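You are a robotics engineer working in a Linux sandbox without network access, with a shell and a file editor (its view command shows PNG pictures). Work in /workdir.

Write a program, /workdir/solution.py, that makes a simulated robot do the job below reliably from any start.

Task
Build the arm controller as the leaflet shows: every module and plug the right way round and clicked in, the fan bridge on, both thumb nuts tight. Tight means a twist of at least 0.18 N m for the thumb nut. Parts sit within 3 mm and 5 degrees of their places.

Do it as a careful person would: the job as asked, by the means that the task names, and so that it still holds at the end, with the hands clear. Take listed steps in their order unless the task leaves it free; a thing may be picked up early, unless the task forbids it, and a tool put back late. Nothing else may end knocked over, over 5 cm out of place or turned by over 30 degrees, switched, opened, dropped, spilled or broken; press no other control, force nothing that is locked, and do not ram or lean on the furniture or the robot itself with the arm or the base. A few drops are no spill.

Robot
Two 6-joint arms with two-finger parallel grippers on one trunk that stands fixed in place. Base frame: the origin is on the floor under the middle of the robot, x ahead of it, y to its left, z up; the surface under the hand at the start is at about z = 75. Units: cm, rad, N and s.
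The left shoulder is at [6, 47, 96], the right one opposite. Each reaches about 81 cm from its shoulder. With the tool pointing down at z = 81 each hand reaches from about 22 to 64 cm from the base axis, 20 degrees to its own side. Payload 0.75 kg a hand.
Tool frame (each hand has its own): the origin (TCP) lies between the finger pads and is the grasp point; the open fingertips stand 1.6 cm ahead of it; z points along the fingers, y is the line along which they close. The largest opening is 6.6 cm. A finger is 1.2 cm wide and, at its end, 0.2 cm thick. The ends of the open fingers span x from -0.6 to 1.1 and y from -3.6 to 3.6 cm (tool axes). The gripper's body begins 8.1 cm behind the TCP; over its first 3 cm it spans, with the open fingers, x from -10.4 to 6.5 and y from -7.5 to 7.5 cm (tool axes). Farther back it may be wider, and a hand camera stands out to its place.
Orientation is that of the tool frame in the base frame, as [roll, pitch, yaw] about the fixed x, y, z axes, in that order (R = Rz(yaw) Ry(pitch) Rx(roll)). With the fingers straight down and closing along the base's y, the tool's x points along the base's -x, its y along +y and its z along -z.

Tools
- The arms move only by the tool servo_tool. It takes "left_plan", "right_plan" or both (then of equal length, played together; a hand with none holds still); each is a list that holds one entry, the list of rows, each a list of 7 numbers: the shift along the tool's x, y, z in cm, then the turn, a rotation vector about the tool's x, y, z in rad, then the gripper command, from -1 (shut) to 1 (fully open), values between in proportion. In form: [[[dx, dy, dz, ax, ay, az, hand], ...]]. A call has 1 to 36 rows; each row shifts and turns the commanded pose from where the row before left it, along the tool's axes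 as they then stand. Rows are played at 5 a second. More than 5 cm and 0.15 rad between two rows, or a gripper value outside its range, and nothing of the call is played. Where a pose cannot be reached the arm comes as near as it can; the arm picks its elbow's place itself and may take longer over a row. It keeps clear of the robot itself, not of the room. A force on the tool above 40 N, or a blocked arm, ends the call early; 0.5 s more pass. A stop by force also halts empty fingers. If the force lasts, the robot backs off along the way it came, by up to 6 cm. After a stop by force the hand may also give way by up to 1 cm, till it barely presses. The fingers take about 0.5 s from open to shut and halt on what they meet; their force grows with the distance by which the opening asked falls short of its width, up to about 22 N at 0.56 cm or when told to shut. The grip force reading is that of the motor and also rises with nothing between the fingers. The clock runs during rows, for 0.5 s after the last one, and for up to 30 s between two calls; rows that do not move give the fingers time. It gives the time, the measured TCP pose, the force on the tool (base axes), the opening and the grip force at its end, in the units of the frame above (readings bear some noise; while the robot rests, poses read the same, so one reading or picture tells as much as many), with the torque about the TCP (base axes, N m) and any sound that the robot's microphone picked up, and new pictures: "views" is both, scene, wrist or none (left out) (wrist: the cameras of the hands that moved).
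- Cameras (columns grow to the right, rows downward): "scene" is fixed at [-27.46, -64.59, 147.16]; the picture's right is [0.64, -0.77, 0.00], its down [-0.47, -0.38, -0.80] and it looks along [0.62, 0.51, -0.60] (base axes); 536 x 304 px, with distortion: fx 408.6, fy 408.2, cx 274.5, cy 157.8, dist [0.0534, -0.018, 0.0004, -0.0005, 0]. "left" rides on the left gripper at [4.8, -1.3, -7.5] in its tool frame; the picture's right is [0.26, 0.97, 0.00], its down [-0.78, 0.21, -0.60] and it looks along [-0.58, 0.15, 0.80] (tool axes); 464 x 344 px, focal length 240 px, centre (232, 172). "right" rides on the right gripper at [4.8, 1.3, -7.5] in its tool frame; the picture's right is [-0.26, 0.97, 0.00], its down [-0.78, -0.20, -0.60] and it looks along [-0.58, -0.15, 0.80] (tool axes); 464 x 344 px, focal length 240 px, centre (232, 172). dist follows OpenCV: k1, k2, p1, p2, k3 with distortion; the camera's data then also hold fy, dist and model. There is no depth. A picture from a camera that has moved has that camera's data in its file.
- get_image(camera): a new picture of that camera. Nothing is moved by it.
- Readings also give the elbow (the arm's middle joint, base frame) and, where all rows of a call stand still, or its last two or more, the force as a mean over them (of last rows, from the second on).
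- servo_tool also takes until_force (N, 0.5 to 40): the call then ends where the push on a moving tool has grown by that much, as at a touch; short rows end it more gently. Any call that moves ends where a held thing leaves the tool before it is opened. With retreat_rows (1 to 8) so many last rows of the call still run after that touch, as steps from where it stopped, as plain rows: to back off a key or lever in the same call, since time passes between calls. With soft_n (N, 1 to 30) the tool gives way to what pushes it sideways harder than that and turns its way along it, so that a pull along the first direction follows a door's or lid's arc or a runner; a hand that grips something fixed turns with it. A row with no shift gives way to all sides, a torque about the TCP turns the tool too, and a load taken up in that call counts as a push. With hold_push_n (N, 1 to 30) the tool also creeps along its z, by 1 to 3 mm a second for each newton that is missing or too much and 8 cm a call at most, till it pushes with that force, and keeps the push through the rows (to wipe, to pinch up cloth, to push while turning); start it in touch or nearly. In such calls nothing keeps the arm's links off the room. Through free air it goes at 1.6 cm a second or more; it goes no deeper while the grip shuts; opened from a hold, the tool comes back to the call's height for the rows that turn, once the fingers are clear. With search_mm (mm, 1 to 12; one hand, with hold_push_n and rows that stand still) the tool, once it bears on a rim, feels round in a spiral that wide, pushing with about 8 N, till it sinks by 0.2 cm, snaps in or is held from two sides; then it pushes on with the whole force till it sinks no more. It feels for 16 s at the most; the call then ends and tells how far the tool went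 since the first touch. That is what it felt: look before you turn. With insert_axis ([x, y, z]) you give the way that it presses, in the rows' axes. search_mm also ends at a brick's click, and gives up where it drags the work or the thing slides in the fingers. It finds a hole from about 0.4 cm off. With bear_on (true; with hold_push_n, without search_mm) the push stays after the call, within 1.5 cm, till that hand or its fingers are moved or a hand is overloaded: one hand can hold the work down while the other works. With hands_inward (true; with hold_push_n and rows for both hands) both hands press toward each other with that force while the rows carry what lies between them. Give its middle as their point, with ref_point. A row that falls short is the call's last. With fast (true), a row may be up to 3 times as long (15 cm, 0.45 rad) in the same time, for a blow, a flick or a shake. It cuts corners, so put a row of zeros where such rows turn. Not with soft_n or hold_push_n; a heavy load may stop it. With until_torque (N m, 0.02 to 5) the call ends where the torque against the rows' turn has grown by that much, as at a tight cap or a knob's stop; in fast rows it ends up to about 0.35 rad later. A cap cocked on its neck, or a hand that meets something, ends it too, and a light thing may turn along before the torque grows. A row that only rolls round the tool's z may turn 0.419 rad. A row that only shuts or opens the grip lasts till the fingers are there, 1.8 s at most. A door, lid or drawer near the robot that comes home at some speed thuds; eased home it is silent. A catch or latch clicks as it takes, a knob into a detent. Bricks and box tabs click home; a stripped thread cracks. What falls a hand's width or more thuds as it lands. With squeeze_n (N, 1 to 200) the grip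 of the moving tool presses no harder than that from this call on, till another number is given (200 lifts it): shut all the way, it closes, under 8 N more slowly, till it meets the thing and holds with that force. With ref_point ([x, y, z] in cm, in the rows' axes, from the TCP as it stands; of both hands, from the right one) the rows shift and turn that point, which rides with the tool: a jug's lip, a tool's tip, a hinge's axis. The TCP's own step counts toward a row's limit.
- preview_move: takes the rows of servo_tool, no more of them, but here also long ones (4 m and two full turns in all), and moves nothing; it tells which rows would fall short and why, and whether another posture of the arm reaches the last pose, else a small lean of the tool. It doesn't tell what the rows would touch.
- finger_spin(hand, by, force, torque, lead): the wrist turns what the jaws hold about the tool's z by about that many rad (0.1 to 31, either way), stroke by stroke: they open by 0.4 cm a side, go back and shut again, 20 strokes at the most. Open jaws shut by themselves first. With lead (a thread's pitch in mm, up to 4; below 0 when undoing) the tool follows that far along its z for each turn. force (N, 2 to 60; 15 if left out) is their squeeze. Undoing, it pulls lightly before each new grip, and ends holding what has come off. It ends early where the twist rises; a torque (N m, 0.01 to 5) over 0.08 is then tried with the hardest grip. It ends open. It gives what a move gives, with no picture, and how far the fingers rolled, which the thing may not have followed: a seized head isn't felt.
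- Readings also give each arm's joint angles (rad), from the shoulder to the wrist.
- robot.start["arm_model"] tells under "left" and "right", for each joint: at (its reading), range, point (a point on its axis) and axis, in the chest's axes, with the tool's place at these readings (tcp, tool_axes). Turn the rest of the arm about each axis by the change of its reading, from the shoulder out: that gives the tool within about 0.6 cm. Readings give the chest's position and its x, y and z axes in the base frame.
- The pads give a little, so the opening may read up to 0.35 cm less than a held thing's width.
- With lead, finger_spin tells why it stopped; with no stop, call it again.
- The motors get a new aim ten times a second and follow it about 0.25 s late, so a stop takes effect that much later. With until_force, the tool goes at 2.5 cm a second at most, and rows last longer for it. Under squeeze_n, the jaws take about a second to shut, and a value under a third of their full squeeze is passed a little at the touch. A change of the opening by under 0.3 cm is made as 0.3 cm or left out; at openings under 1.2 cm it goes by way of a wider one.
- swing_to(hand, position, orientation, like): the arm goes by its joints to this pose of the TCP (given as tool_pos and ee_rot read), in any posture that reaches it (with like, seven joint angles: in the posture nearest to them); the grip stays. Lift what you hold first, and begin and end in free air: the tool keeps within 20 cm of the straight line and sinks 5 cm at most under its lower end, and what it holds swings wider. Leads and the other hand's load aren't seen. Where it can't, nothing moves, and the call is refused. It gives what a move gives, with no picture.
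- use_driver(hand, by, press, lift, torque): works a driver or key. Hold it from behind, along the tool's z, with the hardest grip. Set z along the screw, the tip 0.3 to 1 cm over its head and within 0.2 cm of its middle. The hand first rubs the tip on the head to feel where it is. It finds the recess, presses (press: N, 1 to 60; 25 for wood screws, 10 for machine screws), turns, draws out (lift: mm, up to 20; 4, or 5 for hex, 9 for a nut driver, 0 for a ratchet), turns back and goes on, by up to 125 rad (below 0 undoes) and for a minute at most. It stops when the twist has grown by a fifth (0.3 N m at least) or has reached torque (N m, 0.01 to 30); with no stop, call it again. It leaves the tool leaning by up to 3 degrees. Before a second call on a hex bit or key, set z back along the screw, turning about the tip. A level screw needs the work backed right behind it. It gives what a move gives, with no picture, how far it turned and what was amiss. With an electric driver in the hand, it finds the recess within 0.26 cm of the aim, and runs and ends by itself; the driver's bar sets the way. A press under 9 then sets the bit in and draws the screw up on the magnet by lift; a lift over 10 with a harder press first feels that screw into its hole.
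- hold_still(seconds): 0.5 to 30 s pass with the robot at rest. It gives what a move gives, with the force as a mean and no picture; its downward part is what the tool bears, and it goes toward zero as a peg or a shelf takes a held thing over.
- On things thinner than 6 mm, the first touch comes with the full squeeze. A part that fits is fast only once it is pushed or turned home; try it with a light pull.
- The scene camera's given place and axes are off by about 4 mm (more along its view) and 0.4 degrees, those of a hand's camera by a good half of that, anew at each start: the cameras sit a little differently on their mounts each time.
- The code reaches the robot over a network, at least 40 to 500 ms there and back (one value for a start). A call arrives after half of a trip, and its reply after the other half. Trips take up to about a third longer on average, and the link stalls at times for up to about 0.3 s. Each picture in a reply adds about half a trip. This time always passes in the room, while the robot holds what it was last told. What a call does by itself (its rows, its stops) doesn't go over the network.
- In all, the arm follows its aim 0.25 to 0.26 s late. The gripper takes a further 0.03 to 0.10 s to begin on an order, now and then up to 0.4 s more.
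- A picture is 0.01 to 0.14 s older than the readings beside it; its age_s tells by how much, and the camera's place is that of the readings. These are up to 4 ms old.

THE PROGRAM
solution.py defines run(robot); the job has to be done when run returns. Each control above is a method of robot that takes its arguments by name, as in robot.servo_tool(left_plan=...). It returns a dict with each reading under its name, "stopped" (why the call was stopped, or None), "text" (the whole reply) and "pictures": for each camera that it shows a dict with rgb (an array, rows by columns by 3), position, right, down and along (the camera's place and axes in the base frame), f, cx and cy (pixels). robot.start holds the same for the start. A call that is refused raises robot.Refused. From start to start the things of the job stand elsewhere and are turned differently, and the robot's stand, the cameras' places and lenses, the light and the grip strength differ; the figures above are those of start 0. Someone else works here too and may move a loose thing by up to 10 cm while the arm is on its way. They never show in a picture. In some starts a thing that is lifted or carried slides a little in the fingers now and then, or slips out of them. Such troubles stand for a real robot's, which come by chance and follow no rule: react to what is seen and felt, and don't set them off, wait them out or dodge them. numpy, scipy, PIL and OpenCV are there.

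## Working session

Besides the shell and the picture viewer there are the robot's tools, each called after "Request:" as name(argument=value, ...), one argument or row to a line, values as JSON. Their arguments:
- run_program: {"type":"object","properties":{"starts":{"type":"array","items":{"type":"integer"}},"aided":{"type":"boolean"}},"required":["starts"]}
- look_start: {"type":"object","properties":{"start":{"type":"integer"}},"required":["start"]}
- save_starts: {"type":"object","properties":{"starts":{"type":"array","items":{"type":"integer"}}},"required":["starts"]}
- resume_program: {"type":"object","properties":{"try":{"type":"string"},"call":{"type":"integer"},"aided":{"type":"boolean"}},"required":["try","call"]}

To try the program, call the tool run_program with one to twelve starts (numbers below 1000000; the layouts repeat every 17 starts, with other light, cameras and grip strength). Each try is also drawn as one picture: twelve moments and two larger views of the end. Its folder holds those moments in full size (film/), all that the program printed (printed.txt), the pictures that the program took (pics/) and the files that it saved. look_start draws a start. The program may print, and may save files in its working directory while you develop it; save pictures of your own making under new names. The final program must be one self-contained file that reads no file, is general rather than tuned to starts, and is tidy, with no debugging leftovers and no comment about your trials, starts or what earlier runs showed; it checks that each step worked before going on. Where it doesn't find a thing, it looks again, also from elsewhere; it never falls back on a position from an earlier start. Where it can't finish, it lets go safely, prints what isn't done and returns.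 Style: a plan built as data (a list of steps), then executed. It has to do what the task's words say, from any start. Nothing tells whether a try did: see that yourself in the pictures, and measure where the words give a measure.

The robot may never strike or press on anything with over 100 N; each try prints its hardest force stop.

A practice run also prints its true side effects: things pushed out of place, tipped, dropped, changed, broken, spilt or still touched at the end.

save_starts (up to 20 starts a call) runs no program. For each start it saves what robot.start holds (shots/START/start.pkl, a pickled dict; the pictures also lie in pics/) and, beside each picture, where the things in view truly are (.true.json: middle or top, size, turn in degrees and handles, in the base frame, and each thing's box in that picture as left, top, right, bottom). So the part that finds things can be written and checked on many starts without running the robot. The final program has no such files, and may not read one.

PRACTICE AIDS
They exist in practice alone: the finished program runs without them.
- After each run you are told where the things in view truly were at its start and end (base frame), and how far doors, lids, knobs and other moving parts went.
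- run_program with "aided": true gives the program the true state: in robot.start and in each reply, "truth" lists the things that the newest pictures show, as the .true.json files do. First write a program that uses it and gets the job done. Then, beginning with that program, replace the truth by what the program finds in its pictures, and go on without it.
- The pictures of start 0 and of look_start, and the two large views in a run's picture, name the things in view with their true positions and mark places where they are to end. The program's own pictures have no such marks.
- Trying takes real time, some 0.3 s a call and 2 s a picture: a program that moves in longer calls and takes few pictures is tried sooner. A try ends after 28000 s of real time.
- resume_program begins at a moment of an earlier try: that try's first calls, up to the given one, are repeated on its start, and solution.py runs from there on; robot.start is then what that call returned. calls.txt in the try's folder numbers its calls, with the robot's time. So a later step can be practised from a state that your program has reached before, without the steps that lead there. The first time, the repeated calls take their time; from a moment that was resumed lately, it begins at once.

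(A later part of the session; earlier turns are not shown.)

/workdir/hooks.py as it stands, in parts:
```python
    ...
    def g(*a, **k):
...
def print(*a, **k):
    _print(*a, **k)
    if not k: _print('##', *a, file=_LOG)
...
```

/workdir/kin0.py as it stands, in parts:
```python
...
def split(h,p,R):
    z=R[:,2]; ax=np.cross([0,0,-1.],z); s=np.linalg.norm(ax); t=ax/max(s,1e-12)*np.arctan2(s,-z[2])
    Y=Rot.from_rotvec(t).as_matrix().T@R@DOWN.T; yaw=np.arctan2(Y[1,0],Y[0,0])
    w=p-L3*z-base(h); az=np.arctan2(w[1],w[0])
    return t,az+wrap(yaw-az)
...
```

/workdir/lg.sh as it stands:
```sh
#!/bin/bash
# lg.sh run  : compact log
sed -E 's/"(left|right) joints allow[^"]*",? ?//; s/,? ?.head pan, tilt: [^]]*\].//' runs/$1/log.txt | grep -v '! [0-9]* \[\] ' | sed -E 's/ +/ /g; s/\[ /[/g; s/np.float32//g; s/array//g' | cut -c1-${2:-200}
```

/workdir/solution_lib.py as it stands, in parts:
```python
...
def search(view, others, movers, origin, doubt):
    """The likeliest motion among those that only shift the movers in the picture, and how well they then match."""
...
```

```bash
cd /workdir; cat > t28.py <<'E'
import glob,re,sys,numpy as np
def nums(s): return np.array([float(x) for x in re.findall(r'-?\d+\.?\d*',s)])
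good=[]
for run in sorted(sum((glob.glob('runs/'+p+'*') for p in sys.argv[1:]),[])):
    try: L=open(run+'/log.txt').read().split('\n')
    except OSError: continue
    on=False
    for i,l in enumerate(L):
        if l.startswith('=='): on='plug_in' in l or 'lay_on' in l; name=l.split("'")[1] if on else ''
        j=i-1
        while j>0 and '!' in L[j]: j-=1
        if on and l.strip().startswith('ease') and 'in hand' in L[j] and 'in hand' in L[j-2]:
            nxt=[x.strip() for x in L[i+1:i+12] if '!' not in x]
            left,ex,ey=nums(l.split('left')[1])[:3]
            insp=next((x for x in nxt[:5] if x.startswith(('inspect','##'))),'')
            if nxt[0].startswith('press') and 'NO' not in nxt[0] or (name=='fan bridge' and insp): good.append((name,left,np.hypot(ex,ey)/10,run))
            else: print(run[5:],name,'left %5.2f err %4.1f %4.1f'%(left,ex,ey),re.sub(' +',' ',nxt[0])[:70],'|',re.sub(' +',' ',insp)[-36:])
for n in sorted({g[0] for g in good}):
    a=np.array([g[1:3] for g in good if g[0]==n]); print(n,len(a),'left',a[:,0].mean().round(2),a[:,0].std().round(2),np.sort(a[:,0])[-4:],'aside',a[:,1].mean().round(2),np.sort(a[:,1])[-3:].round(2),'sum',np.sort(a.sum(1))[-5:].round(2))
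E
python3 t28.py 031 032 036 038
```

```text
031_start15 regulator left  0.89 err  1.0 -1.5 withdraw 5 steps worst 1.7 | 
031_start15 terminal plug left  0.43 err  0.3 -0.6 withdraw 5 steps worst 2.9 | 
031_start20 white driver left  0.76 err  1.4 -1.2 withdraw 4 steps worst 2.4 | 
031_start20 white driver left  0.66 err  0.5 -0.3 withdraw 4 steps worst 2.5 | 
031_start20 white driver left  0.69 err -0.4 -0.8 withdraw 4 steps worst 1.5 | 
031_start20 white driver left  0.73 err  0.1 -0.4 withdraw 4 steps worst 1.3 | 
031_start22 processor left  0.65 err  0.7 -0.7 withdraw 4 steps worst 1.8 | 
031_start26 regulator left  0.46 err  0.2 -0.2 withdraw 6 steps worst 4.0 | 
031_start26 regulator left  0.49 err  0.4  0.2 withdraw 5 steps worst 1.8 | 
031_start26 regulator left  0.43 err  0.0 -0.8 withdraw 6 steps worst 2.8 | 
031_start26 regulator left  0.15 err  0.1 -1.1 press 5 steps NO CLICK F [ 1.3 -2.44 27.38] moved [ 0. 0.3 -0.2] | 82 0.99 [-0.3 -0. 2.1 0.5 -0.1 -0.1]
032_start18 red driver left  0.30 err -1.3  0.9 press 7 steps NO CLICK F [-0.25 -0.39 30.32] moved [ 1.8 -0.8 -8. ] | 66 0.94 [ 0.6 -0.1 4.7 0.9 0.4 -0.9]
032_start18 red driver left  0.47 err  0.0  0.4 withdraw 5 steps worst 3.7 | 
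032_start18 red driver left  0.58 err -0.2  0.1 withdraw 2 steps worst 0.9 | 
032_start18 red driver left  0.64 err -1.4 -0.1 withdraw 6 steps worst 5.0 | 
032_start18 red driver left  0.49 err  0.1 -0.8 withdraw 5 steps worst 2.9 | 
032_start18 red driver left  0.14 err  1.5 -0.6 press 5 steps NO CLICK F [ 1.73 -1.3 26.56] moved [ 0. 0.7 -0.4] | 0.79 0.93 [ 0. 0. 1.1 0.4 -0.9 -0.3]
032_start19 regulator left  0.57 err  0.8  0.3 withdraw 4 steps worst 1.2 | 
032_start19 terminal plug left  0.48 err  0.3  0.1 withdraw 4 steps worst 1.9 | 
032_start19 terminal plug left  0.51 err  0.2  0.4 withdraw 3 steps worst 1.1 | 
032_start21 yellow driver left  0.48 err  0.7 -0.2 withdraw 5 steps worst 1.8 | 
032_start21 white driver left  0.45 err  0.6  0.0 withdraw 3 steps worst 1.4 | 
032_start21 terminal plug left  0.58 err  0.9 -0.1 withdraw 5 steps worst 1.8 | 
032_start27 terminal plug left  0.47 err  0.3 -0.4 withdraw 4 steps worst 1.8 | 
032_start28 regulator left  0.44 err  0.3  0.4 withdraw 5 steps worst 0.9 | 
032_start29 terminal plug left  0.54 err  0.7  0.5 withdraw 3 steps worst 1.2 | 
032_start30 regulator left  0.55 err  0.6 -0.9 withdraw 6 steps worst 2.8 | 
032_start31 processor left  0.51 err  0.6 -0.0 withdraw 4 steps worst 3.8 | 
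032_start31 regulator left  0.61 err  1.4 -0.5 withdraw 3 steps worst 2.8 | 
032_start31 regulator left  0.58 err  0.0  0.1 withdraw 4 steps worst 4.1 | 
032_start31 regulator left  0.65 err  0.3  0.1 withdraw 5 steps worst 5.1 | 
032_start31 regulator left  0.63 err  0.7  1.3 withdraw 4 steps worst 3.8 | 
032_start31 relay left  0.75 err -0.5  0.8 withdraw 5 steps worst 5.5 | 
036_start208 terminal plug left  0.59 err  1.6 -0.8 withdraw 4 steps worst 1.9 | 
036_start249 regulator left  0.44 err  0.5 -0.8 withdraw 5 steps worst 2.0 | 
036_start249 relay left  0.46 err  1.0 -0.8 withdraw 3 steps worst 1.2 | 
036_start249 red driver left  0.36 err -0.5 -1.2 press 5 steps NO CLICK F [-0.4 -0.76 25.13] moved [ 0.5 1. -1.5] | 51 0.95 [ 0.4 -0.2 3.9 -0. 0.5 -0.2]
036_start249 terminal plug left  0.34 err  0.2 -0.0 press 6 steps NO CLICK F [ 1.12 -1.86 31.24] moved [-0.6 0.4 -1. ] | .00 1.00 [ 0.2 0. 2.8 -0.2 -0. -0.6]
036_start249 terminal plug left  0.76 err -0.4 -1.6 withdraw 3 steps worst 2.1 | 
036_start249 terminal plug left  0.78 err -0.2 -2.0 withdraw 4 steps worst 2.2 | 
036_start256 regulator left  0.52 err  1.0 -1.0 withdraw 4 steps worst 2.1 | 
036_start34 regulator left  0.55 err  0.6  0.4 withdraw 4 steps worst 2.0 | 
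036_start37 white driver left  0.41 err  0.0 -0.6 withdraw 5 steps worst 2.4 | 
036_start41 regulator left  0.54 err  0.4  0.1 withdraw 5 steps worst 1.9 | 
036_start43 terminal plug left  0.41 err  0.4 -0.7 withdraw 4 steps worst 2.2 | 
036_start50 fan bridge left  1.33 err  1.2 -1.1 withdraw 3 steps worst 1.4 | 
036_start56 yellow driver left  0.41 err  1.7 -1.1 press 5 steps NO CLICK F [ 0.12 0.4 25. ] moved [ 0.2 0.6 -0. ] | r 0.60 0.95 [ 0. 0.8 2. -1. 0.2 0. ]
038_start307 white driver left  0.41 err  0.2 -0.7 withdraw 4 steps worst 2.0 | 
038_start309 relay left  0.46 err  0.2  0.4 withdraw 4 steps worst 2.9 | 
038_start309 terminal plug left  0.50 err  0.5 -0.1 withdraw 5 steps worst 1.5 | 
038_start309 terminal plug left  0.50 err  0.2  0.2 withdraw 4 steps worst 1.6 | 
038_start310 regulator left  0.12 err  0.1  0.0 press 4 steps NO CLICK F [ 2.35 -2.13 26.95] moved [-0.2 0.1 -0.9] | 0.82 1.00 [-0.3 0.1 2. 0.4 0.1 -0.7]
038_start310 terminal plug left  0.51 err  1.0 -0.3 withdraw 6 steps worst 2.3 | 
038_start311 regulator left  0.48 err  0.5 -0.5 withdraw 5 steps worst 1.8 | 
038_start313 relay left  0.48 err  0.3 -0.3 withdraw 5 steps worst 5.0 | 
038_start313 relay left  0.51 err  0.2 -0.5 withdraw 5 steps worst 1.5 | 
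038_start313 relay left  0.49 err -0.9  0.3 withdraw 4 steps worst 2.6 | 
038_start313 relay left  0.63 err  0.6 -0.6 withdraw 5 steps worst 3.6 | 
038_start314 regulator left -0.02 err  0.4  0.0 press 5 steps NO CLICK F [-0.08 0.26 30.77] moved [-0.4 1.1 -3.2] | 0.89 1.00 [-0.1 -0.2 2.2 0.8 0. 0.6]
038_start314 yellow driver left  0.41 err  1.2 -0.2 withdraw 4 steps worst 2.2 | 
038_start315 terminal plug left  0.53 err  0.7 -0.3 withdraw 4 steps worst 2.3 | 
038_start322 regulator left  0.47 err  0.2 -0.0 withdraw 3 steps worst 1.5 | 
038_start322 regulator left  0.51 err  0.2  0.1 withdraw 2 steps worst 0.6 | 
038_start322 red driver left  0.37 err -0.8  0.9 press 7 steps NO CLICK F [ 0.4 0.02 34.45] moved [ 2.9 -0. -6.7] | 88 0.95 [-0.1 -0. 1.5 0.6 -0.3 -0.6]
038_start322 terminal plug left  0.62 err  1.1  1.0 withdraw 2 steps worst 0.8 | 
fan bridge 32 left 0.06 0.05 [0.13 0.14 0.15 0.19] aside 0.1 [0.16 0.16 0.16] sum [0.2  0.21 0.23 0.26 0.3 ]
processor 41 left 0.12 0.08 [0.18 0.21 0.39 0.4 ] aside 0.05 [0.08 0.08 0.1 ] sum [0.22 0.23 0.26 0.48 0.49]
red driver 35 left 0.01 0.15 [0.27 0.36 0.39 0.41] aside 0.07 [0.11 0.11 0.13] sum [0.18 0.36 0.45 0.48 0.54]
regulator 38 left 0.13 0.06 [0.22 0.26 0.26 0.28] aside 0.06 [0.12 0.12 0.21] sum [0.31 0.32 0.33 0.35 0.43]
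relay 39 left 0.14 0.07 [0.21 0.26 0.3  0.36] aside 0.05 [0.09 0.1  0.11] sum [0.25 0.28 0.3  0.35 0.46]
terminal plug 69 left 0.15 0.08 [0.38 0.4  0.4  0.4 ] aside 0.06 [0.12 0.17 0.19] sum [0.37 0.42 0.43 0.49 0.5 ]
white driver 35 left 0.06 0.13 [0.32 0.33 0.34 0.41] aside 0.05 [0.09 0.09 0.1 ] sum [0.3  0.39 0.4  0.43 0.51]
yellow driver 36 left 0.08 0.1 [0.22 0.3  0.37 0.39] aside 0.07 [0.11 0.12 0.13] sum [0.22 0.33 0.39 0.49 0.5 ]
```

```bash
cd /workdir; cat > t29.py <<'E'
import glob,re,sys
for run in sorted(sum((glob.glob('runs/'+p+'*') for p in sys.argv[1:]),[])):
    L=[l.strip() for l in open(run+'/log.txt') if '!' not in l]; out=[]
    for i,l in enumerate(L):
        if l.startswith('wring'):
            j=i-1; T=[]
            while L[j].startswith('roll'): T.insert(0,'%d'%(100*float(re.search(r'T (\S+)',L[j]).group(1)))); j-=1
            out.append(' '.join(T)+(' OK' if 'True' in l else ' no'))
    print(run[5:],' | '.join(out))
E
python3 t29.py 036 038; grep -c pop runs/038*/log.txt | tr '\n' ' '
```

```text
036_start208 12 22 27 31 OK | 17 20 21 27 38 OK
036_start249 11 17 32 38 OK | 14 17 21 33 24 OK
036_start256 17 25 35 OK | 25 26 19 16 13 10 25 38 no | 23 33 36 OK
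036_start34 19 15 9 19 25 27 35 OK | 14 23 25 26 43 OK
036_start37 14 21 8 9 26 30 33 OK | 21 25 26 30 OK
036_start41 15 11 16 20 31 32 OK | 20 28 33 OK
036_start43 18 26 20 10 14 22 34 28 OK | 18 1 16 21 21 24 0 13 no | 19 11 8 18 25 34 OK
036_start44 19 30 36 OK | 19 28 28 OK
036_start46 19 26 28 32 OK | 25 26 34 OK
036_start50 28 33 36 OK | 28 22 30 OK
036_start56 18 28 30 OK | 17 21 20 13 18 32 34 OK
036_start88 16 18 32 20 14 14 28 41 OK | 21 26 32 OK
038_start306 
038_start307 -7 8 15 22 28 28 OK | 18 11 11 8 11 19 28 28 OK
038_start309 5 14 22 25 33 OK | 20 20 25 30 OK
038_start310 11 15 12 6 18 28 39 OK | 16 25 25 32 OK
038_start311 31 23 27 OK | 6 9 20 26 25 33 OK
038_start312 23 24 31 OK | 16 18 27 34 OK
038_start313 22 13 16 22 23 30 OK | 22 28 31 OK
038_start314 18 17 28 32 OK | 15 6 11 20 22 27 27 OK
038_start315 19 25 28 33 OK | 18 23 28 30 OK
038_start317 4 4 10 21 25 31 OK | 19 24 34 OK
038_start318 17 2 18 25 32 OK | 24 28 26 OK
038_start322 7 14 23 33 30 OK | 4 11 16 20 24 22 4 13 no | 12 17 18 18 26 -3 6 20 no | 19 15 7 9 17 28 20 3 no | 21 24 32 OK
runs/038_start306/log.txt:0 runs/038_start307/log.txt:0 runs/038_start309/log.txt:0 runs/038_start310/log.txt:0 runs/038_start311/log.txt:0 runs/038_start312/log.txt:0 runs/038_start313/log.txt:0 runs/038_start314/log.txt:0 runs/038_start315/log.txt:0 runs/038_start317/log.txt:0 runs/038_start318/log.txt:0 runs/038_start322/log.txt:0 
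```

```bash
cd /workdir; ./lg.sh 038_start310 170 | grep -v "trace" | sed -n '/== plug_in (.regulator/,/== plug_in (.relay/p' | tail -52;  ./lg.sh 038_start307 170 | grep -v "trace\|^ look\|identify" | grep -A32 "setback" | head -60
```

```text
 carried 5 rows, top 3.8 off [-1. -1. -7.]
 look 18 right board 0.46 [0.8 -0.3 -0.1 -0. 0. -0. ] sd [0.5 0.3 0.7]
 in hand [-0.1 1.5 0.8 0.2 -0.1 0.1] | 0.57 [-0.2 -0.1 0. ] 0.57 [-0.2 -0.1 0. ] 0.57 [-0.1 -0.2 0.1]
 ease 15 steps, left 0.01 [1.5 0.6] F [5.1 3.5 9.2]
 withdraw 4 steps worst 1.0
 route regulator 5.8 left 0.1s
pick regulator left across [-1. 0. 0.] tilt 0.36 at [49.34 -1.98 75.4 ] call 108
 look 19 left board 0.68 [0.3 -1.5 -0.2 0.1 -0. -0.1] sd [0.3 0.3 0.7]
 follow regulator 0.78 1.00 [-0.2 -2.1 0.2 0. 0. 1. ]
 look 20 left board 0.51 [0.3 -1.1 -0. -0. 0.1 0.2] sd [0.4 0.3 0.5]
 follow regulator 0.79 1.00 [-0.4 0.3 0. 0. 0. 0.4]
 ease 8 steps, left -0.42 [0.7 0.9] F [4.7 -4.8 0.4]
 holds w 2.08 [-0. -0.9 4.2 -0.1 0. 0. ]
 withdraw 4 steps worst 1.6
 carried 10 rows, top 5.8 off [3. -1. 8.]
 look 21 left board 0.68 [-1.8 2.4 0.7 -0.3 0. -0.1] sd [0.1 0.1 0.1]
 in hand [-0.3 -0.7 4.1 0. 0.1 -0.4] | 0.66 [-0.2 0. -0.1] 0.67 [-0.3 0.3 -0.2] 0.66 [-0.5 0.3 -1.5]
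 look 22 left board 0.65 [-0.4 0.7 0.2 -0.1 0.2 -0.1] sd [0.1 0.1 0.1]
 in hand [-0.3 -0.7 4.1 0. 0.1 -0.4] | 0.65 [-0.2 0.1 -0.1] 0.65 [-0.4 0.7 -0.3] 0.65 [-0.8 0.6 -2.7]
 ease 15 steps, left 0.12 [0.1 0. ] F [-8.1 7.2 9.5]
 press 4 steps NO CLICK F [2.35 -2.13 26.95] moved [-0.2 0.1 -0.9]
 withdraw 11 steps worst 3.8
 look 23 left board 0.75 [-0.3 0.3 -0.2 -0. 0.1 -0. ] sd [0.2 0.1 0.1]
 inspect regulator 0.82 1.00 [-0.3 0.1 2. 0.4 0.1 -0.7]
 look 24 left board 0.66 [0. -0.1 -0.2 -0. -0. 0. ] sd [0.2 0.1 0.2]
 ease 5 steps, left 0.07 [-0.8 -0.1] F [-6.2 6. 7.4]
 press 7 steps NO CLICK F [1.62 -2.08 38.9 ] moved [0.3 0.6 -2. ]
 withdraw 5 steps worst 5.6
 look 25 left board 0.72 [0.1 -0.3 -0.3 -0.2 0. -0. ] sd [0.2 0.2 0.2]
 inspect regulator 0.85 0.90 [-0.4 -0.1 0.6 -0. 0.1 0.3]
## setback: the regulator has not clicked home
 route regulator 0.2 left 0.1s
pick regulator left across [1. -0. 0.] tilt -0.00 at [44.89 8.12 77.18] call 198
 look 26 left board 0.73 [-1. -0.1 0.1 -0. -0.1 0.1] sd [0.2 0.2 0.2]
 follow regulator 0.72 0.99 [0.1 -1. 0.2 -0. -0. 0.7]
 look 27 left board 0.72 [0.1 -0.1 0.1 0.1 -0. -0.1] sd [0.1 0.1 0.1]
 follow regulator 0.62 0.99 [-0. -0.2 -0.1 -0. -0. -0.2]
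 ease 11 steps, left -0.10 [0.1 -0. ] F [0. 0.5 1.3]
 holds w 1.30 [-0. -0. 1.1 -0.2 0. -0. ]
 withdraw 6 steps worst 2.8
 carried 3 rows, top 6.4 off [3. -3. 4.]
 look 28 left board 0.72 [0.4 -0.3 0.2 0. -0. -0. ] sd [0.1 0.1 0.2]
 in hand [0.2 -0.1 1. -0. 0.1 -0.1] | 0.71 [-0.1 0.1 0.2] 0.71 [-0.2 0.4 0.3] 0.74 [-0.1 0. 3.4]
 look 29 left board 0.72 [0.1 -0.1 -0.2 0. -0. -0.1] sd [0.1 0.1 0.1]
 in hand [0.2 -0.1 1. -0.1 0.1 -0.1] | 0.74 [-0.1 0. 0.1] 0.74 [-0.1 0. 0.3] 0.77 [0.5 -0.9 5.2]
 ease 8 steps, left 0.08 [0.5 -0.5] F [-6.2 5.9 7.8]
 ! 237 ['heard: snap'] F [-1.83 1.75 17.72] T 0.01
 press 3 steps click F [-1.83 1.75 17.72] moved [-0.2 0.3 -1.4]
 withdraw 8 steps worst 3.1
 look 30 left board 0.72 [-0.1 -0. 0.2 -0. -0. 0.1] sd [0.1 0.1 0.2]
 inspect regulator 0.71 0.99 [-0.1 0. 0.4 -0.1 -0.3 -0.1]
== plug_in ('relay', 'relay') t 419
## setback: the thumb nut is not to be seen in its place
 found thumb nut [79.1 104.5 12.9 -52.4 77.6 51.1]
 settle thumb nut 3 0.59 (([51.3 , 21.51, 76.64]), ([-1. , 0.08, 0.02]))
 route thumb nut 13.9 right spot [39.97 -1.88] up [0. 0. 1.] 0.7s
 route thumb nut 24.8 left spot [43.72 25.34] up [-1. 0.08 0.02] 1.1s
pick thumb nut right across [-1. 0. 0.] tilt 0.12 at [45.58 -10.43 75.47] call 715
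 follow thumb nut 0.88 1.00 [0.2 1.4 0.1 0. -0. 0.3]
 follow thumb nut 0.83 1.00 [0.2 0.6 0. -0. 0. -1.1]
 ease 11 steps, left 0.05 [0.3 -0.1] F [-0.4 -0.2 2. ]
 holds w 2.44 [0. 0.2 -0.6 -0.2 0. -0. ]
 withdraw 5 steps worst 2.3
 carried 9 rows, top 4.7 off [1. 1. 7.]
 in hand [0. 0.5 -0.5 -0.3 0. 0.1] | 0.47 [-0.3 -0.1 0.1] 0.46 [-0.2 -0.4 0.1] 0.46 [-0.1 -0.4 1.6]
 ease 11 steps, left 0.11 [0.1 1.4] F [0.2 1. 10.2]
 withdraw 7 steps worst 2.4
 route thumb nut 2.9 left 0.5s
 route thumb nut 25.8 left spot [43.71 25.33] up [-1. 0.08 0.02] 1.1s
pick thumb nut left across [-1. 0. 0.] tilt -0.00 at [40.05 -1.58 75.4 ] call 763
 follow thumb nut 0.83 1.00 [0.5 0.2 0. 0. 0. -0.6]
 follow thumb nut 0.78 1.00 [-0.5 -0.1 0.1 0. 0. 0.3]
 ease 13 steps, left -0.54 [-1. 1.1] F [3.7 -5.3 1.2]
 holds w 2.44 [-0. -1.1 5.4 0.3 -0. 0. ]
 withdraw 4 steps worst 3.1
 carried 17 rows, top 9.2 off [-2. -0. 3.]
 in hand [-0. -0.8 5.8 0.6 0.1 0.1] | 0.73 [-0.3 -0.4 -0.2] 0.77 [0.3 -1.5 -0.1] 0.77 [0.3 -1.5 -0.2]
 in hand [-0. -0.9 5.8 0.6 0.1 -0. ] | 0.75 [-0.3 -0.4 -0.3] 0.79 [0.4 -1.6 -0. ] 0.79 [0.4 -1.6 -0.2]
 ease 9 steps, left 0.01 [1.2 0.5] F [-1.9 2.5 7.5]
 press 2 steps NO CLICK F [-1.19 0.82 13.93] moved [-0.1 -0. -2.5]
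 press 0 steps NO CLICK F [-1.19 0.82 13.93] moved [0. 0. 0.]
 roll -2.22 -> 2.68 T 0.010 F [6.1 -3.4 13.4] w 2.41 moved [-1.3 -0.5 -1.4]
 withdraw 8 steps worst 3.0
 inspect thumb nut 0.67 1.00 [0.6 0. 0.9 0.1 0.2 -0. ]
 centre 5 steps from 6.48 to 5.87 [-0.5 0.1 -1. ]
```

```bash
cd /workdir && cat src/i_steps.py && cat src/f_arm.py
```

```text
# ---------------------------------------------------------------- handling a part

GRASP_DOUBTS = [spreads(0.06, 0.05, 0.04, 0.012, 0.01, 0.02),             # as it was taken,
                spreads(0.25, 0.05, 0.3, 0.012, 0.015, 0.02),             # slid in the fingers,
                spreads(0.3, 0.08, 0.3, 0.02, 0.2, 0.03)]                 # and swung round between them
NUT_DOUBT = spreads(0.04, 0.04, 0.2, 0.01, 0.01, 0.001)
NUT_START, NUT_HOME = 5.57, 5.04                  # heights on the board: set on the thread, and screwed down
GRIP_PUSH, FINGERTIP_PUSH = 25.0, 36.0
ROLL_LIMIT = 2.7
TIGHT_TWIST = 0.25                                # N m as read, with the wrist's own friction of about 0.04


def check_way_round(bench, view, part):
    """Try an upright part's model turned the other ways round, and keep what fits best."""
    if part.kind.symmetry and part.upright:
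        others = bench.bodies(view, [part])
        poses = [part.pose @ turn(z=quarter * np.pi / 2) for quarter in range(4 // part.kind.symmetry)]
        part.put(max((judge(view, others, Body(part.shape, pose), LYING_DOUBT) for pose in poses), key=lambda seen: seen.score).pose)


def take_hold(bench, part, hold):
    """Shut the fingers on a part. Returns False if it turns out not to lie as was thought."""
    arm, planned = hold.arm, part.pose
    bench.calibrate(arm)
    bench.use(arm)
    gate, opening = part.top - apply(part.pose @ hold.grip, FINGERTIP)[2], hold.width + Planner(bench, part).pick(hold)[1]
    bench.travel(arm, shift(z=gate + 3.0) @ part.pose @ hold.grip, opening)
    bench.holds_tried.append(part.pose @ hold.grip)
    for height in (3.0, 0.6):
        arm.approach(shift(z=gate + height) @ part.pose @ hold.grip)
        view = bench.look(arm)
        bench.follow(view, part, 0.25)
        if height > 1:
            if part.known:
                check_way_round(bench, view, part)
            bench.take_stock(view)
        if not part.known or part.doubtful:
            return False
        if (np.abs(offset(part.pose, planned)) > (1.5, 1.5, 0.4)).any():
            bench.holds_tried.pop()
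            return False
    arm.clicked = False
    if arm.ease(part.pose @ hold.grip, [FINGERTIP], gate, 0.0, 0.12) > 0.3:
        part.doubtful = True
        raise Setback(f'the fingers do not get down beside the {part.name}')
    astray = to_vector(inverse(part.pose @ hold.grip) @ arm.pose) * (1, 0, 1, 0, 1, 0)
    arm.jaws(0.0)
    if not -0.7 < arm.width - hold.width < 1.0:
        part.doubtful = True
        if arm.width < 0.4:
            part.lose()
        arm.jaws(opening)
        raise Setback(f'the fingers missed the {part.name}')
    bench.hunches_tried, bench.holds_tried, part.vain_searches = [], [], 0
    part.put(arm.pose @ inverse(hold.grip @ from_vector(astray)), arm)
    arm.load, part.grasped = part, part.local
    return True


def look_in_hand(bench, arm, wary=False):
    """Learn where the hand is and how its load sits in it, if wary with less trust in the grasp."""
    view, part = bench.look(arm), arm.load
    body, tip = Body(part.shape, arm.pose @ part.grasped), arm.pose @ shift(*FINGERTIP)
    fits = [locate(view, bench.bodies(view, [part]), [body], tip, doubt) for doubt in GRASP_DOUBTS]
    choice = np.argmax([fit.agreement - (0.02 if wary else 0.1) * i for i, fit in enumerate(fits)])
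    part.put(fits[choice].motion @ body.pose, arm)
    if choice:
        part.grasped = part.local


def let_go(arm, play=RELEASE_PLAY, height=0.3):
    """Open the jaws and lift the fingertips to a height over the part's top."""
    part, arm.load = arm.load, None
    arm.relax()
    if part.carrier is arm:
        part.put(part.pose)
    start = arm.pose
    arm.jaws(arm.width + play)
    arm.withdraw(start, part.top - apply(start, FINGERTIP)[2] + height)


def lay_down(bench, arm, spot):
    part = arm.load
    bench.travel(arm, shift(z=CLEARANCE) @ spot @ inverse(part.local))
    look_in_hand(bench, arm)
    arm.clicked = False
    arm.ease(spot @ inverse(part.local), [apply(part.local, part.shape.middle)], 0.3, 0.5, 0.2)
    let_go(arm)
    if slant(spot) < 0.1 and slant(part.pose) < 0.1:
        part.put(shift(*part.pose[:2, 3], apply(spot, part.shape.points)[:, 2].min()) @ turn(z=heading(part.pose)))
    else:
        part.doubtful = True


def fetch(bench, name, seats):
    """Get a part of this name into a hand that can bring it to one of the seats. Returns that hand and that seat."""
    for _ in range(10):
        bench.survey()
        routes = [Planner(bench, part).best_route(seats) for part in bench.parts if part.name == name and part.lying]
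        route = min(routes, key=lambda route: route.strain, default=None)
        if route is None or not np.isfinite(route.strain):
            for route in routes:
                route.part.lose()
            raise Setback(f'no {name} is to be found within reach')
        if take_hold(bench, route.part, route.hold):
            arm = route.hold.arm
            arm.withdraw(arm.pose, 0.6)
            if route.spot is None:
                return arm, route.seat
            lay_down(bench, arm, route.spot)
    raise Setback(f'no grip brings the {name} to its place')


def enter(bench, arm, seat, rim, marks):
    """Lower the load onto its seat; marks are its points that must be centred before they pass the height rim.

    It is in when it comes to rest well under the rim: as the model has that, or as an earlier touch has felt it.
    """
    part, gate, touches = arm.load, rim + 0.18, []

    def goal(height=0.0):
        return shift(z=height) @ bench.board.pose @ seat @ inverse(part.local)

    bench.travel(arm, goal(gate + 1.5))
    for miss in (0, 0, 0.2, -0.2, 0):
        for height in (1.5, 0.6):
            arm.approach(goal(gate + height))
            look_in_hand(bench, arm, wary=bool(touches))
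            if arm.angles_at(goal()) is None:
                raise Setback(f'the {part.name} has shifted too far in the fingers')
        arm.clicked = False
        height = arm.ease(goal() @ shift(x=miss), apply(part.local, marks), gate, 0.3, guided=True)
        bench.calibration.board_was_touched()
        touches.append(apply(arm.pose, FINGERTIP)[2])
        if arm.clicked or height < 0.2 + rim / 2 or (height < rim + 0.3 and touches[-1] < max(touches) - 0.28):
            return
        arm.relax()
        arm.withdraw(arm.pose, 0.3)
    raise Setback(f'the {part.name} does not go in')


def inspect(bench, arm, part, seat, doubt):
    """Look at a part on the board and fix it there. Returns its offset from the seat."""
    view = bench.look(arm)
    seen = judge(view, bench.bodies(view, [part]), Body(part.shape, bench.board.pose @ seat), doubt)
    if seen.score < STILL_THERE:
        part.lose()
        raise Setback(f'the {part.name} is not to be seen in its place')
    part.put(seen.pose, bench.calibration)
    return offset(part.local, seat)


def push_on_top(bench, arm, part):
    """Press a part that stands in its socket with the shut fingertips."""
    grip = inverse(part.pose) @ arm.pose
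    point = (*part.kind.grips[0][0][:2], part.shape.high[2])
    goal = part.pose @ frame(point, grip[:3, :3]) @ shift(*-FINGERTIP)
    arm.rise(goal[2, 3] + 2.0 - arm.pose[2, 3])
    arm.jaws(0.0)
    arm.approach(shift(z=2.0) @ goal)
    bench.look(arm)
    arm.approach(shift(z=0.6) @ goal)
    arm.clicked = False
    arm.ease(goal, [FINGERTIP], 0.0, 0.6, 0.1)
    arm.press(FINGERTIP_PUSH)
    arm.relax()
    arm.withdraw(arm.pose, 0.4)
    bench.calibration.board_was_touched()
    return arm.clicked


def mend_latches(bench, arm):
    """For each latch that was heard to let go, press the nearest parts till one of them clicks again."""
    for _ in range(3):
        if arm.pops:
            place = arm.pops.pop()
            near = [part for part in bench.fitted() if gap(place[None], part) < 4]
            any(push_on_top(bench, arm, part) for part in sorted(near, key=lambda part: gap(place[None], part)))


# ---------------------------------------------------------------- the steps

def look_over_kit(bench):
    bench.survey()


def plug_in(bench, name, socket):
    x, y, size_x, size_y = SOCKETS[socket]
    arm, seat = fetch(bench, name, [shift(x, y, PCB_TOP)])
    part = arm.load
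    enter(bench, arm, seat, SOCKET_TOP - PCB_TOP, [(0, -size_y / 2, 0), (0, size_y / 2, 0)])
    arm.press(GRIP_PUSH)
    let_go(arm)
    arm.rise(2.0)
    doubt = spreads(0.05, 0.05, 0.3, 0.03, 0.03, 0.03)
    aside, up, angle = inspect(bench, arm, part, seat, doubt)
    clicked = arm.clicked
    if not clicked or up > 0.25:
        clicked |= push_on_top(bench, arm, part)
        arm.rise(2.0)
        aside, up, angle = inspect(bench, arm, part, seat, doubt)
    mend_latches(bench, arm)
    if not clicked or aside > 0.25 or up > 0.25 or angle > 0.09:
        part.put(part.pose @ turn(z=np.pi * (part.kind.symmetry == 2)))
        raise Setback(f'the {name} has not clicked home')


def lay_on_studs(bench, name):
    studs = np.array(list(STUDS.values()))
    arm, seat = fetch(bench, name, [shift(*studs.mean(0), POST_TOP)])
    part = arm.load
    enter(bench, arm, seat, STUD_TOP - POST_TOP, np.c_[studs - studs.mean(0), (0, 0)])
    let_go(arm)
    arm.rise(3.0)
    aside, up, angle = inspect(bench, arm, part, seat, spreads(0.15, 0.15, 0.4, 0.03, 0.03, 0.02))
    if aside > 0.25 or up > 0.3 or angle > 0.05:
        part.put(part.pose)
        raise Setback(f'the {name} does not lie flat on its posts')


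def fix_on_stud(bench, nut, stud):
    height = np.clip((inverse(bench.board.pose) @ nut.pose)[2, 3], NUT_HOME, NUT_START)
    nut.put(bench.board.pose @ shift(*stud, height), bench.calibration)


def hold_nut_on_stud(bench, name, stud):
    """Take hold of the nut that is on a stud already, or else set one on it. Returns the hand."""
    seats = [shift(*stud, NUT_START) @ turn(z=yaw) for yaw in np.arange(8) * np.pi / 4]
    for _ in range(3):
        bench.survey()
        for nut in bench.things():
            if nut.name == name and nut.upright and offset(nut.pose, bench.board.pose @ seats[0])[0] < 1:
                fix_on_stud(bench, nut, stud)
                planner = Planner(bench, nut)
                hold = min(planner.holds, key=lambda hold: planner.seat_strain(hold, nut.local))
                if take_hold(bench, nut, hold):
                    return hold.arm
    arm, seat = fetch(bench, name, seats)
    nut = arm.load
    enter(bench, arm, seat, STUD_TOP - NUT_START, [(0, 0, 0)])
    arm.clicked = False
    arm.press(10.0)
    if offset(inverse(bench.board.pose) @ nut.pose, seat)[1] < NUT_HOME - NUT_START + 0.1:
        nut.doubtful = True
        arm.relax()
        arm.withdraw(arm.pose, 1.0)
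        raise Setback(f'the {name} drops down the stud, and so is the wrong way up')
    return arm


def take_nut_anew(bench, arm, stud):
    """Let go, roll the hand back well over the bridge and take the nut again. Returns its axis' place in the hand."""
    nut = arm.load
    let_go(arm, 2.2, -0.5)
    arm.unroll(-ROLL_LIMIT)
    bench.calibration.board_was_touched()
    inspect(bench, arm, nut, shift(*stud, np.clip(nut.local[2, 3], NUT_HOME, NUT_START)), NUT_DOUBT)
    goal = nut.pose @ shift(*nut.kind.grips[0][0]) @ turn(z=heading(inverse(nut.pose) @ arm.pose @ POINTING_DOWN))
    arm.centre(goal @ POINTING_DOWN @ shift(z=-FINGERTIP[2]), (0, 0, FINGERTIP[2]))
    arm.load = nut
    arm.jaws(0.0)
    return (inverse(arm.pose) @ nut.pose)[:3, 3]


def screw_on(bench, name, stud):
    arm = hold_nut_on_stud(bench, name, STUDS[stud])
    nut = arm.load
    axis = nut.local[:3, 3]
    fix_on_stud(bench, nut, STUDS[stud])
    for stroke in range(14):
        if stroke < 2 or nut.local[2, 3] > NUT_START - 0.1:
            arm.clicked = False
            arm.press(10.0)
        stopped = arm.roll(ROLL_LIMIT - arm.angles[5], axis, until_torque=0.14)
        axis = take_nut_anew(bench, arm, STUDS[stud])
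        if stopped and nut.local[2, 3] < NUT_HOME + 0.35:
            if arm.wring(axis, TIGHT_TWIST):
                let_go(arm)
                arm.rise(2.0)
                inspect(bench, arm, nut, shift(*STUDS[stud], NUT_HOME), NUT_DOUBT)
                return
            axis = take_nut_anew(bench, arm, STUDS[stud])
    raise Setback(f'the {name} does not come tight')


# ---------------------------------------------------------------- arms that learn where they truly are

FULL_OPENING = 6.6
TOUCH = 7.0                                       # N; the joints' friction alone reads less
FAULT_DOUBT = spreads(*[0.025] * 6, 0.01, 0.01, 0.15, 0.15, 0.5, *[0.08] * 3, *[0.005] * 3)
PLAY = spreads(0.07, 0.07, 0.05, 0.004, 0.004, 0.003)


class Setback(Exception):
    """Something did not go as planned; the step is taken up again from what can be seen."""


class Calibration:
    """A Kalman filter over the board's x, y and heading, the faults of both arms, and the ground's x, y and heading.

    An arm's faults are its joints' offsets, the sag of two joints, its stand's place and its camera's seat.
    The ground is where the board first lay; what lies loose keeps its place on it while the estimates improve.
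    """

    FAULTS = {'left': slice(3, 20), 'right': slice(20, 37)}

    def __init__(self):
        self.state = np.zeros(40)
        self.doubt = block_diag(spreads(4, 4, 0.2), FAULT_DOUBT, FAULT_DOUBT, spreads(0, 0, 0))

    @property
    def pose(self):
        return self.board_pose(self.state)

    @property
    def ground(self):
        return self.board_pose(self.state[37:])

    def pin_ground(self):
        order = np.r_[0:37, 0:3]
        self.state, self.doubt = self.state[order], self.doubt[np.ix_(order, order)]

    def place_board(self, position, yaw):
        self.state[:3] = *position[:2], yaw
        self.doubt[:3], self.doubt[:, :3] = 0, 0
        self.doubt[:3, :3] = spreads(3, 3, 0.15)

    def board_pose(self, state):
        return shift(state[0], state[1], TABLE + TRAY_FLOOR) @ turn(z=state[2])

    def true_pose(self, hand, read, state):
        faults, q = state[self.FAULTS[hand]], joint_angles(hand, read)
        lever = norm((read[:3, 3] - SHOULDER[hand])[:2]) / 50 - 1
        q += faults[:6] + (0, faults[6] * lever, faults[7] * np.cos(q[1] + q[2]), 0, 0, 0)
        return shift(*faults[8:11]) @ tool_pose(hand, q) @ from_vector(faults[11:])

    def on_board(self, arm, state):
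        return inverse(self.board_pose(state)) @ self.true_pose(arm.name, arm.read, state)

    def expected_error(self, arm):
        """Covariance of the tool's pose on the board, in the tool's axes, and how that pose depends on the state."""
        back = inverse(self.on_board(arm, self.state))
        slopes = np.stack([to_vector(back @ self.on_board(arm, self.state + 1e-5 * step)) * 1e5
                           for step in np.eye(len(self.state))], 1)
        return slopes @ self.doubt @ slopes.T + PLAY, slopes

    def learn(self, arm, seen, doubt_left):
        """Take in that a picture shows the tool at this pose on the board."""
        expected, slopes = self.expected_error(arm)
        gain = self.doubt @ slopes.T @ np.linalg.inv(expected)
        self.state = self.state + gain @ to_vector(inverse(self.on_board(arm, self.state)) @ seen)
        self.doubt = self.doubt + gain @ (doubt_left - expected) @ gain.T
        self.doubt[3:37, 3:37] += 2e-4 * block_diag(FAULT_DOUBT, FAULT_DOUBT)
        arm.slack = inverse(self.on_board(arm, self.state)) @ seen

    def board_was_touched(self, distance=0.2):
        self.doubt[:3, :3] += spreads(distance, distance, 0.075 * distance)


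class HandView(View):
    """A view that knows the hand it was taken from."""

    def __init__(self, picture, arm):
        super().__init__(picture, arm.pose @ arm.mount, arm.gains)
        self.arm, self.width, self.shows_board = arm, arm.width, False

    def fingers(self):
        return [Body(shape, self.pose @ inverse(self.arm.mount) @ shift(y=side * self.width / 2)) for side, shape in FINGERS.items()]


class Arm:
    def __init__(self, robot, name, calibration):
        self.robot, self.name, self.calibration = robot, name, calibration
        self.slack, self.load, self.clicked, self.parked = np.eye(4), None, False, False
        self.pops = []                            # where the fingertips were when a latch let go
        self.note(robot.start)
        self.opening, self.aim = self.width, self.read
        picture = robot.start['pictures'][name]
        axes = Rotation.from_matrix(np.stack([picture['right'], picture['down'], picture['along']], 1)).as_matrix()
        self.mount, self.gains = inverse(self.read) @ frame(picture['position'], axes), white_balance(picture['rgb'])
        self.mount = shift(*camera_offset([(View(picture, self.mount, self.gains), self.width)])) @ self.mount

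    def note(self, reply):
        self.read = frame(reply[f'{self.name}_tool_pos'], Rotation.from_euler('xyz', reply[f'{self.name}_ee_rot']).as_matrix())
        self.width = reply[f'{self.name}_width']
        self.force = np.array(reply.get(f'{self.name}_mean force', reply[f'{self.name}_ft_force']))
        self.twist = reply[f'{self.name}_ft_torque'][2]
        for line in reply['text'].splitlines():
            if line.startswith('heard'):
                self.clicked |= 'snap' in line or 'click' in line
                self.pops += [apply(self.pose, FINGERTIP)] * line.count('pop')

    @property
    def pose(self):
        return self.calibration.true_pose(self.name, self.read, self.calibration.state) @ self.slack

    @property
    def angles(self):
        return joint_angles(self.name, self.read)

    def reading_at(self, goal, rounds=4):
        read = goal
        for _ in range(rounds):
            read = read @ inverse(self.calibration.true_pose(self.name, read, self.calibration.state) @ self.slack) @ goal
        return read

    def angles_at(self, goal):
        """The joints' angles for a true pose; None if it is out of reach."""
        faults = self.calibration.state[Calibration.FAULTS[self.name]]
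        q = joint_angles(self.name, shift(*-faults[8:11]) @ goal) - faults[:6]
        return q if (LOWEST_ANGLES < q).all() and (q < HIGHEST_ANGLES).all() else None

    def vantage(self, target, distance, roll, slope=-0.3):
        """How far the tool must lean, and its pose, for the camera to show target at this slope below its axis."""
        sight = self.mount[:3, 3] + distance * self.mount[:3, :3] @ unit((0, slope, 1))
        axis = unit(np.cross((0, 0, -1), target - SHOULDER[self.name]))
        for lean in np.arange(0, 0.91, 0.1):
            pose = shift(*target) @ turn(*lean * axis) @ turn(z=roll) @ POINTING_DOWN @ shift(*-sight)
            q = self.angles_at(pose)
            if q is not None and q[2] > 0.8:
                return lean, pose
        return np.inf, None

    def picture(self):
        self.slack = np.eye(4)
        return HandView(self.robot.get_image(camera=self.name)['pictures'][self.name], self)

    def play(self, rows, **options):
        """Play rows with the jaws as last ordered; returns why they were stopped, if they were."""
        grip = float(np.clip(2 * self.opening / FULL_OPENING - 1, -1, 1))
        for first in range(0, len(rows), 36):
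            plan = [[*map(float, row), grip] for row in rows[first:first + 36]]
            try:
                reply = self.robot.servo_tool(**{f'{self.name}_plan': [plan]}, **options)
            except self.robot.Refused as refusal:
                raise Setback(f'a move was refused: {refusal}') from refusal
            self.note(reply)
            if self.load and self.width < 0.4:
                raise Setback(f'the {self.load.name} slipped out of the fingers')
            if reply['stopped']:
                self.aim = self.read
                return reply['stopped']
        return None

    def move(self, *goals, stride=3.0, straight=True):
        """Move through free air by way of these true poses."""
        aims = [self.read] + [self.reading_at(goal) for goal in goals]
        rows = [row for a, b in zip(aims, aims[1:]) for row in rows_along(path(self.name, a, b, stride, straight))]
        stopped = self.play(rows + [np.zeros(6)])
        self.aim = self.read
        if stopped:
            raise Setback(f'the {self.name} arm was stopped: {stopped}')

    def nudge(self, motion, still=1):
        """Add a small motion, in the tool's axes, to the command, which then may lie beyond what the tool touches."""
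        self.aim = self.aim @ motion
        way = to_vector(motion)
        count = int(max(norm(way[:3]) / 0.4, norm(way[3:]) / 0.1)) + 1
        return self.play([way / count] * count + [np.zeros(6)] * still)

    def relax(self):
        """Take back all that the command lies beyond the tool."""
        self.nudge(inverse(self.aim) @ self.read, still=2)

    def lean(self, force):
        """Add this force to the tool's push, by giving each joint the lead that its share of it takes."""
        q = self.angles
        levers = np.array([tool_pose(self.name, q + 1e-4 * step)[:3, 3] - tool_pose(self.name, q)[:3, 3] for step in np.eye(6)]) * 100
        return self.nudge(inverse(tool_pose(self.name, q)) @ tool_pose(self.name, q + levers @ force / JOINT_STIFFNESS), still=2)

    def jaws(self, opening):
        self.opening = min(opening, FULL_OPENING)
        self.play(np.zeros((3, 6)))

    def rise(self, height):
        """Go straight up; the shoulder's friction may take a second go."""
        goal = shift(z=height) @ self.pose
        for _ in range(3):
            if goal[2, 3] - self.pose[2, 3] < 0.4:
                break
            self.move(shift(z=0.6) @ goal, stride=2.0)

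    def withdraw(self, start, height):
        """Rise to a height over the pose start, in small steps that keep the fingertips from straying sideways."""
        for _ in range(16):
            error = apply(start, FINGERTIP) - apply(self.pose, FINGERTIP)
            if error[2] < -height:
                break
            self.nudge(inverse(self.pose) @ shift(*0.8 * np.clip(error[:2], -0.4, 0.4), 0.33) @ self.pose)
        self.aim = self.read

    def approach(self, goal):
        for _ in range(3):
            self.move(goal, stride=1.0)
            if norm((self.pose - goal)[:3, 3]) < 0.3:
                break

    def press(self, limit):
        """Lean on what the tool touches, giving way sideways, till it clicks or the push reaches limit."""
        for _ in range(int(limit / 2.5)):
            if self.clicked or self.force[2] >= limit:
                break
            self.lean((*np.clip(0.4 * self.force[:2], -2, 2), -4.0))

    def ease(self, goal, points, gate, depth, tolerance=0.055, guided=False):
        """Sink onto goal in small steps, with these points of the tool centred before they pass the height gate.

        Under the gate, a guided load is left to find its own way. It ends at a touch, a click or depth under goal.
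        Returns the height that is left over goal.
        """
        targets = apply(goal, points)
        for step in range(60):
            errors = targets - apply(self.pose, points)
            error, yaw = errors.mean(0), heading(goal @ inverse(self.pose))
            height, centred = -error[2], np.linalg.norm(errors[:, :2], axis=1).max() < tolerance
            through = height < gate - 0.15
            arrived = height < 0.07 - depth and (centred or through)
            if self.clicked or self.force[2] > TOUCH or arrived or (step > 45 and not through):
                break
            sink = np.clip(height + depth, 0, 0.2) if centred or through else np.clip(height - gate - 0.2, 0, 0.25)
            error, yaw = (error * 0, 0) if through and guided else (0.7 * np.clip(error, -0.4, 0.4), 0.6 * yaw)
            self.nudge(inverse(self.pose) @ frame(self.pose[:3, 3] + (*error[:2], -sink), about_z(yaw) @ self.pose[:3, :3]))
        return float((apply(self.pose, points) - targets)[:, 2].mean())

    def roll(self, angle, point, advance=0.0, **options):
        """Turn about the line along the tool's z through point, and follow that line by advance."""
        count = int(abs(angle) / 0.14) + 1
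        stopped = self.play([[0, 0, advance / count, 0, 0, angle / count]] * count, ref_point=[*map(float, point)], **options)
        if not stopped:
            self.aim = self.aim @ shift(*point) @ turn(z=angle) @ shift(*-np.array(point)) @ shift(z=advance)
        return stopped

    def unroll(self, angle):
        """Roll the open hand quickly till its last joint has this angle."""
        way = angle - self.angles[5]
        count = int(abs(way) / 0.4) + 1
        self.play([[0, 0, 0, 0, 0, way / count]] * count + [np.zeros(6)])
        self.aim = self.read

    def centre(self, goal, point):
        """Bring a point of the tool to where goal has it, in small steps."""
        for _ in range(14):
            error = apply(goal, point) - apply(self.pose, point)
            if norm(error[:2]) < 0.06 and abs(error[2]) < 0.15:
                break
            self.nudge(inverse(self.pose) @ shift(*0.7 * np.clip(error, -0.4, 0.4)) @ self.pose)
        self.aim = self.read

    def wring(self, point, reading):
        """Roll on in growing steps. Returns whether the twist, as a mean over three of them, came up to this reading."""
        twists = [0.0, 0.0]
        for step in np.linspace(0.05, 0.12, 8):
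            self.roll(step, point)
            twists.append(self.twist)
            if np.mean(twists[-3:]) >= reading:
                return True
        return False
```

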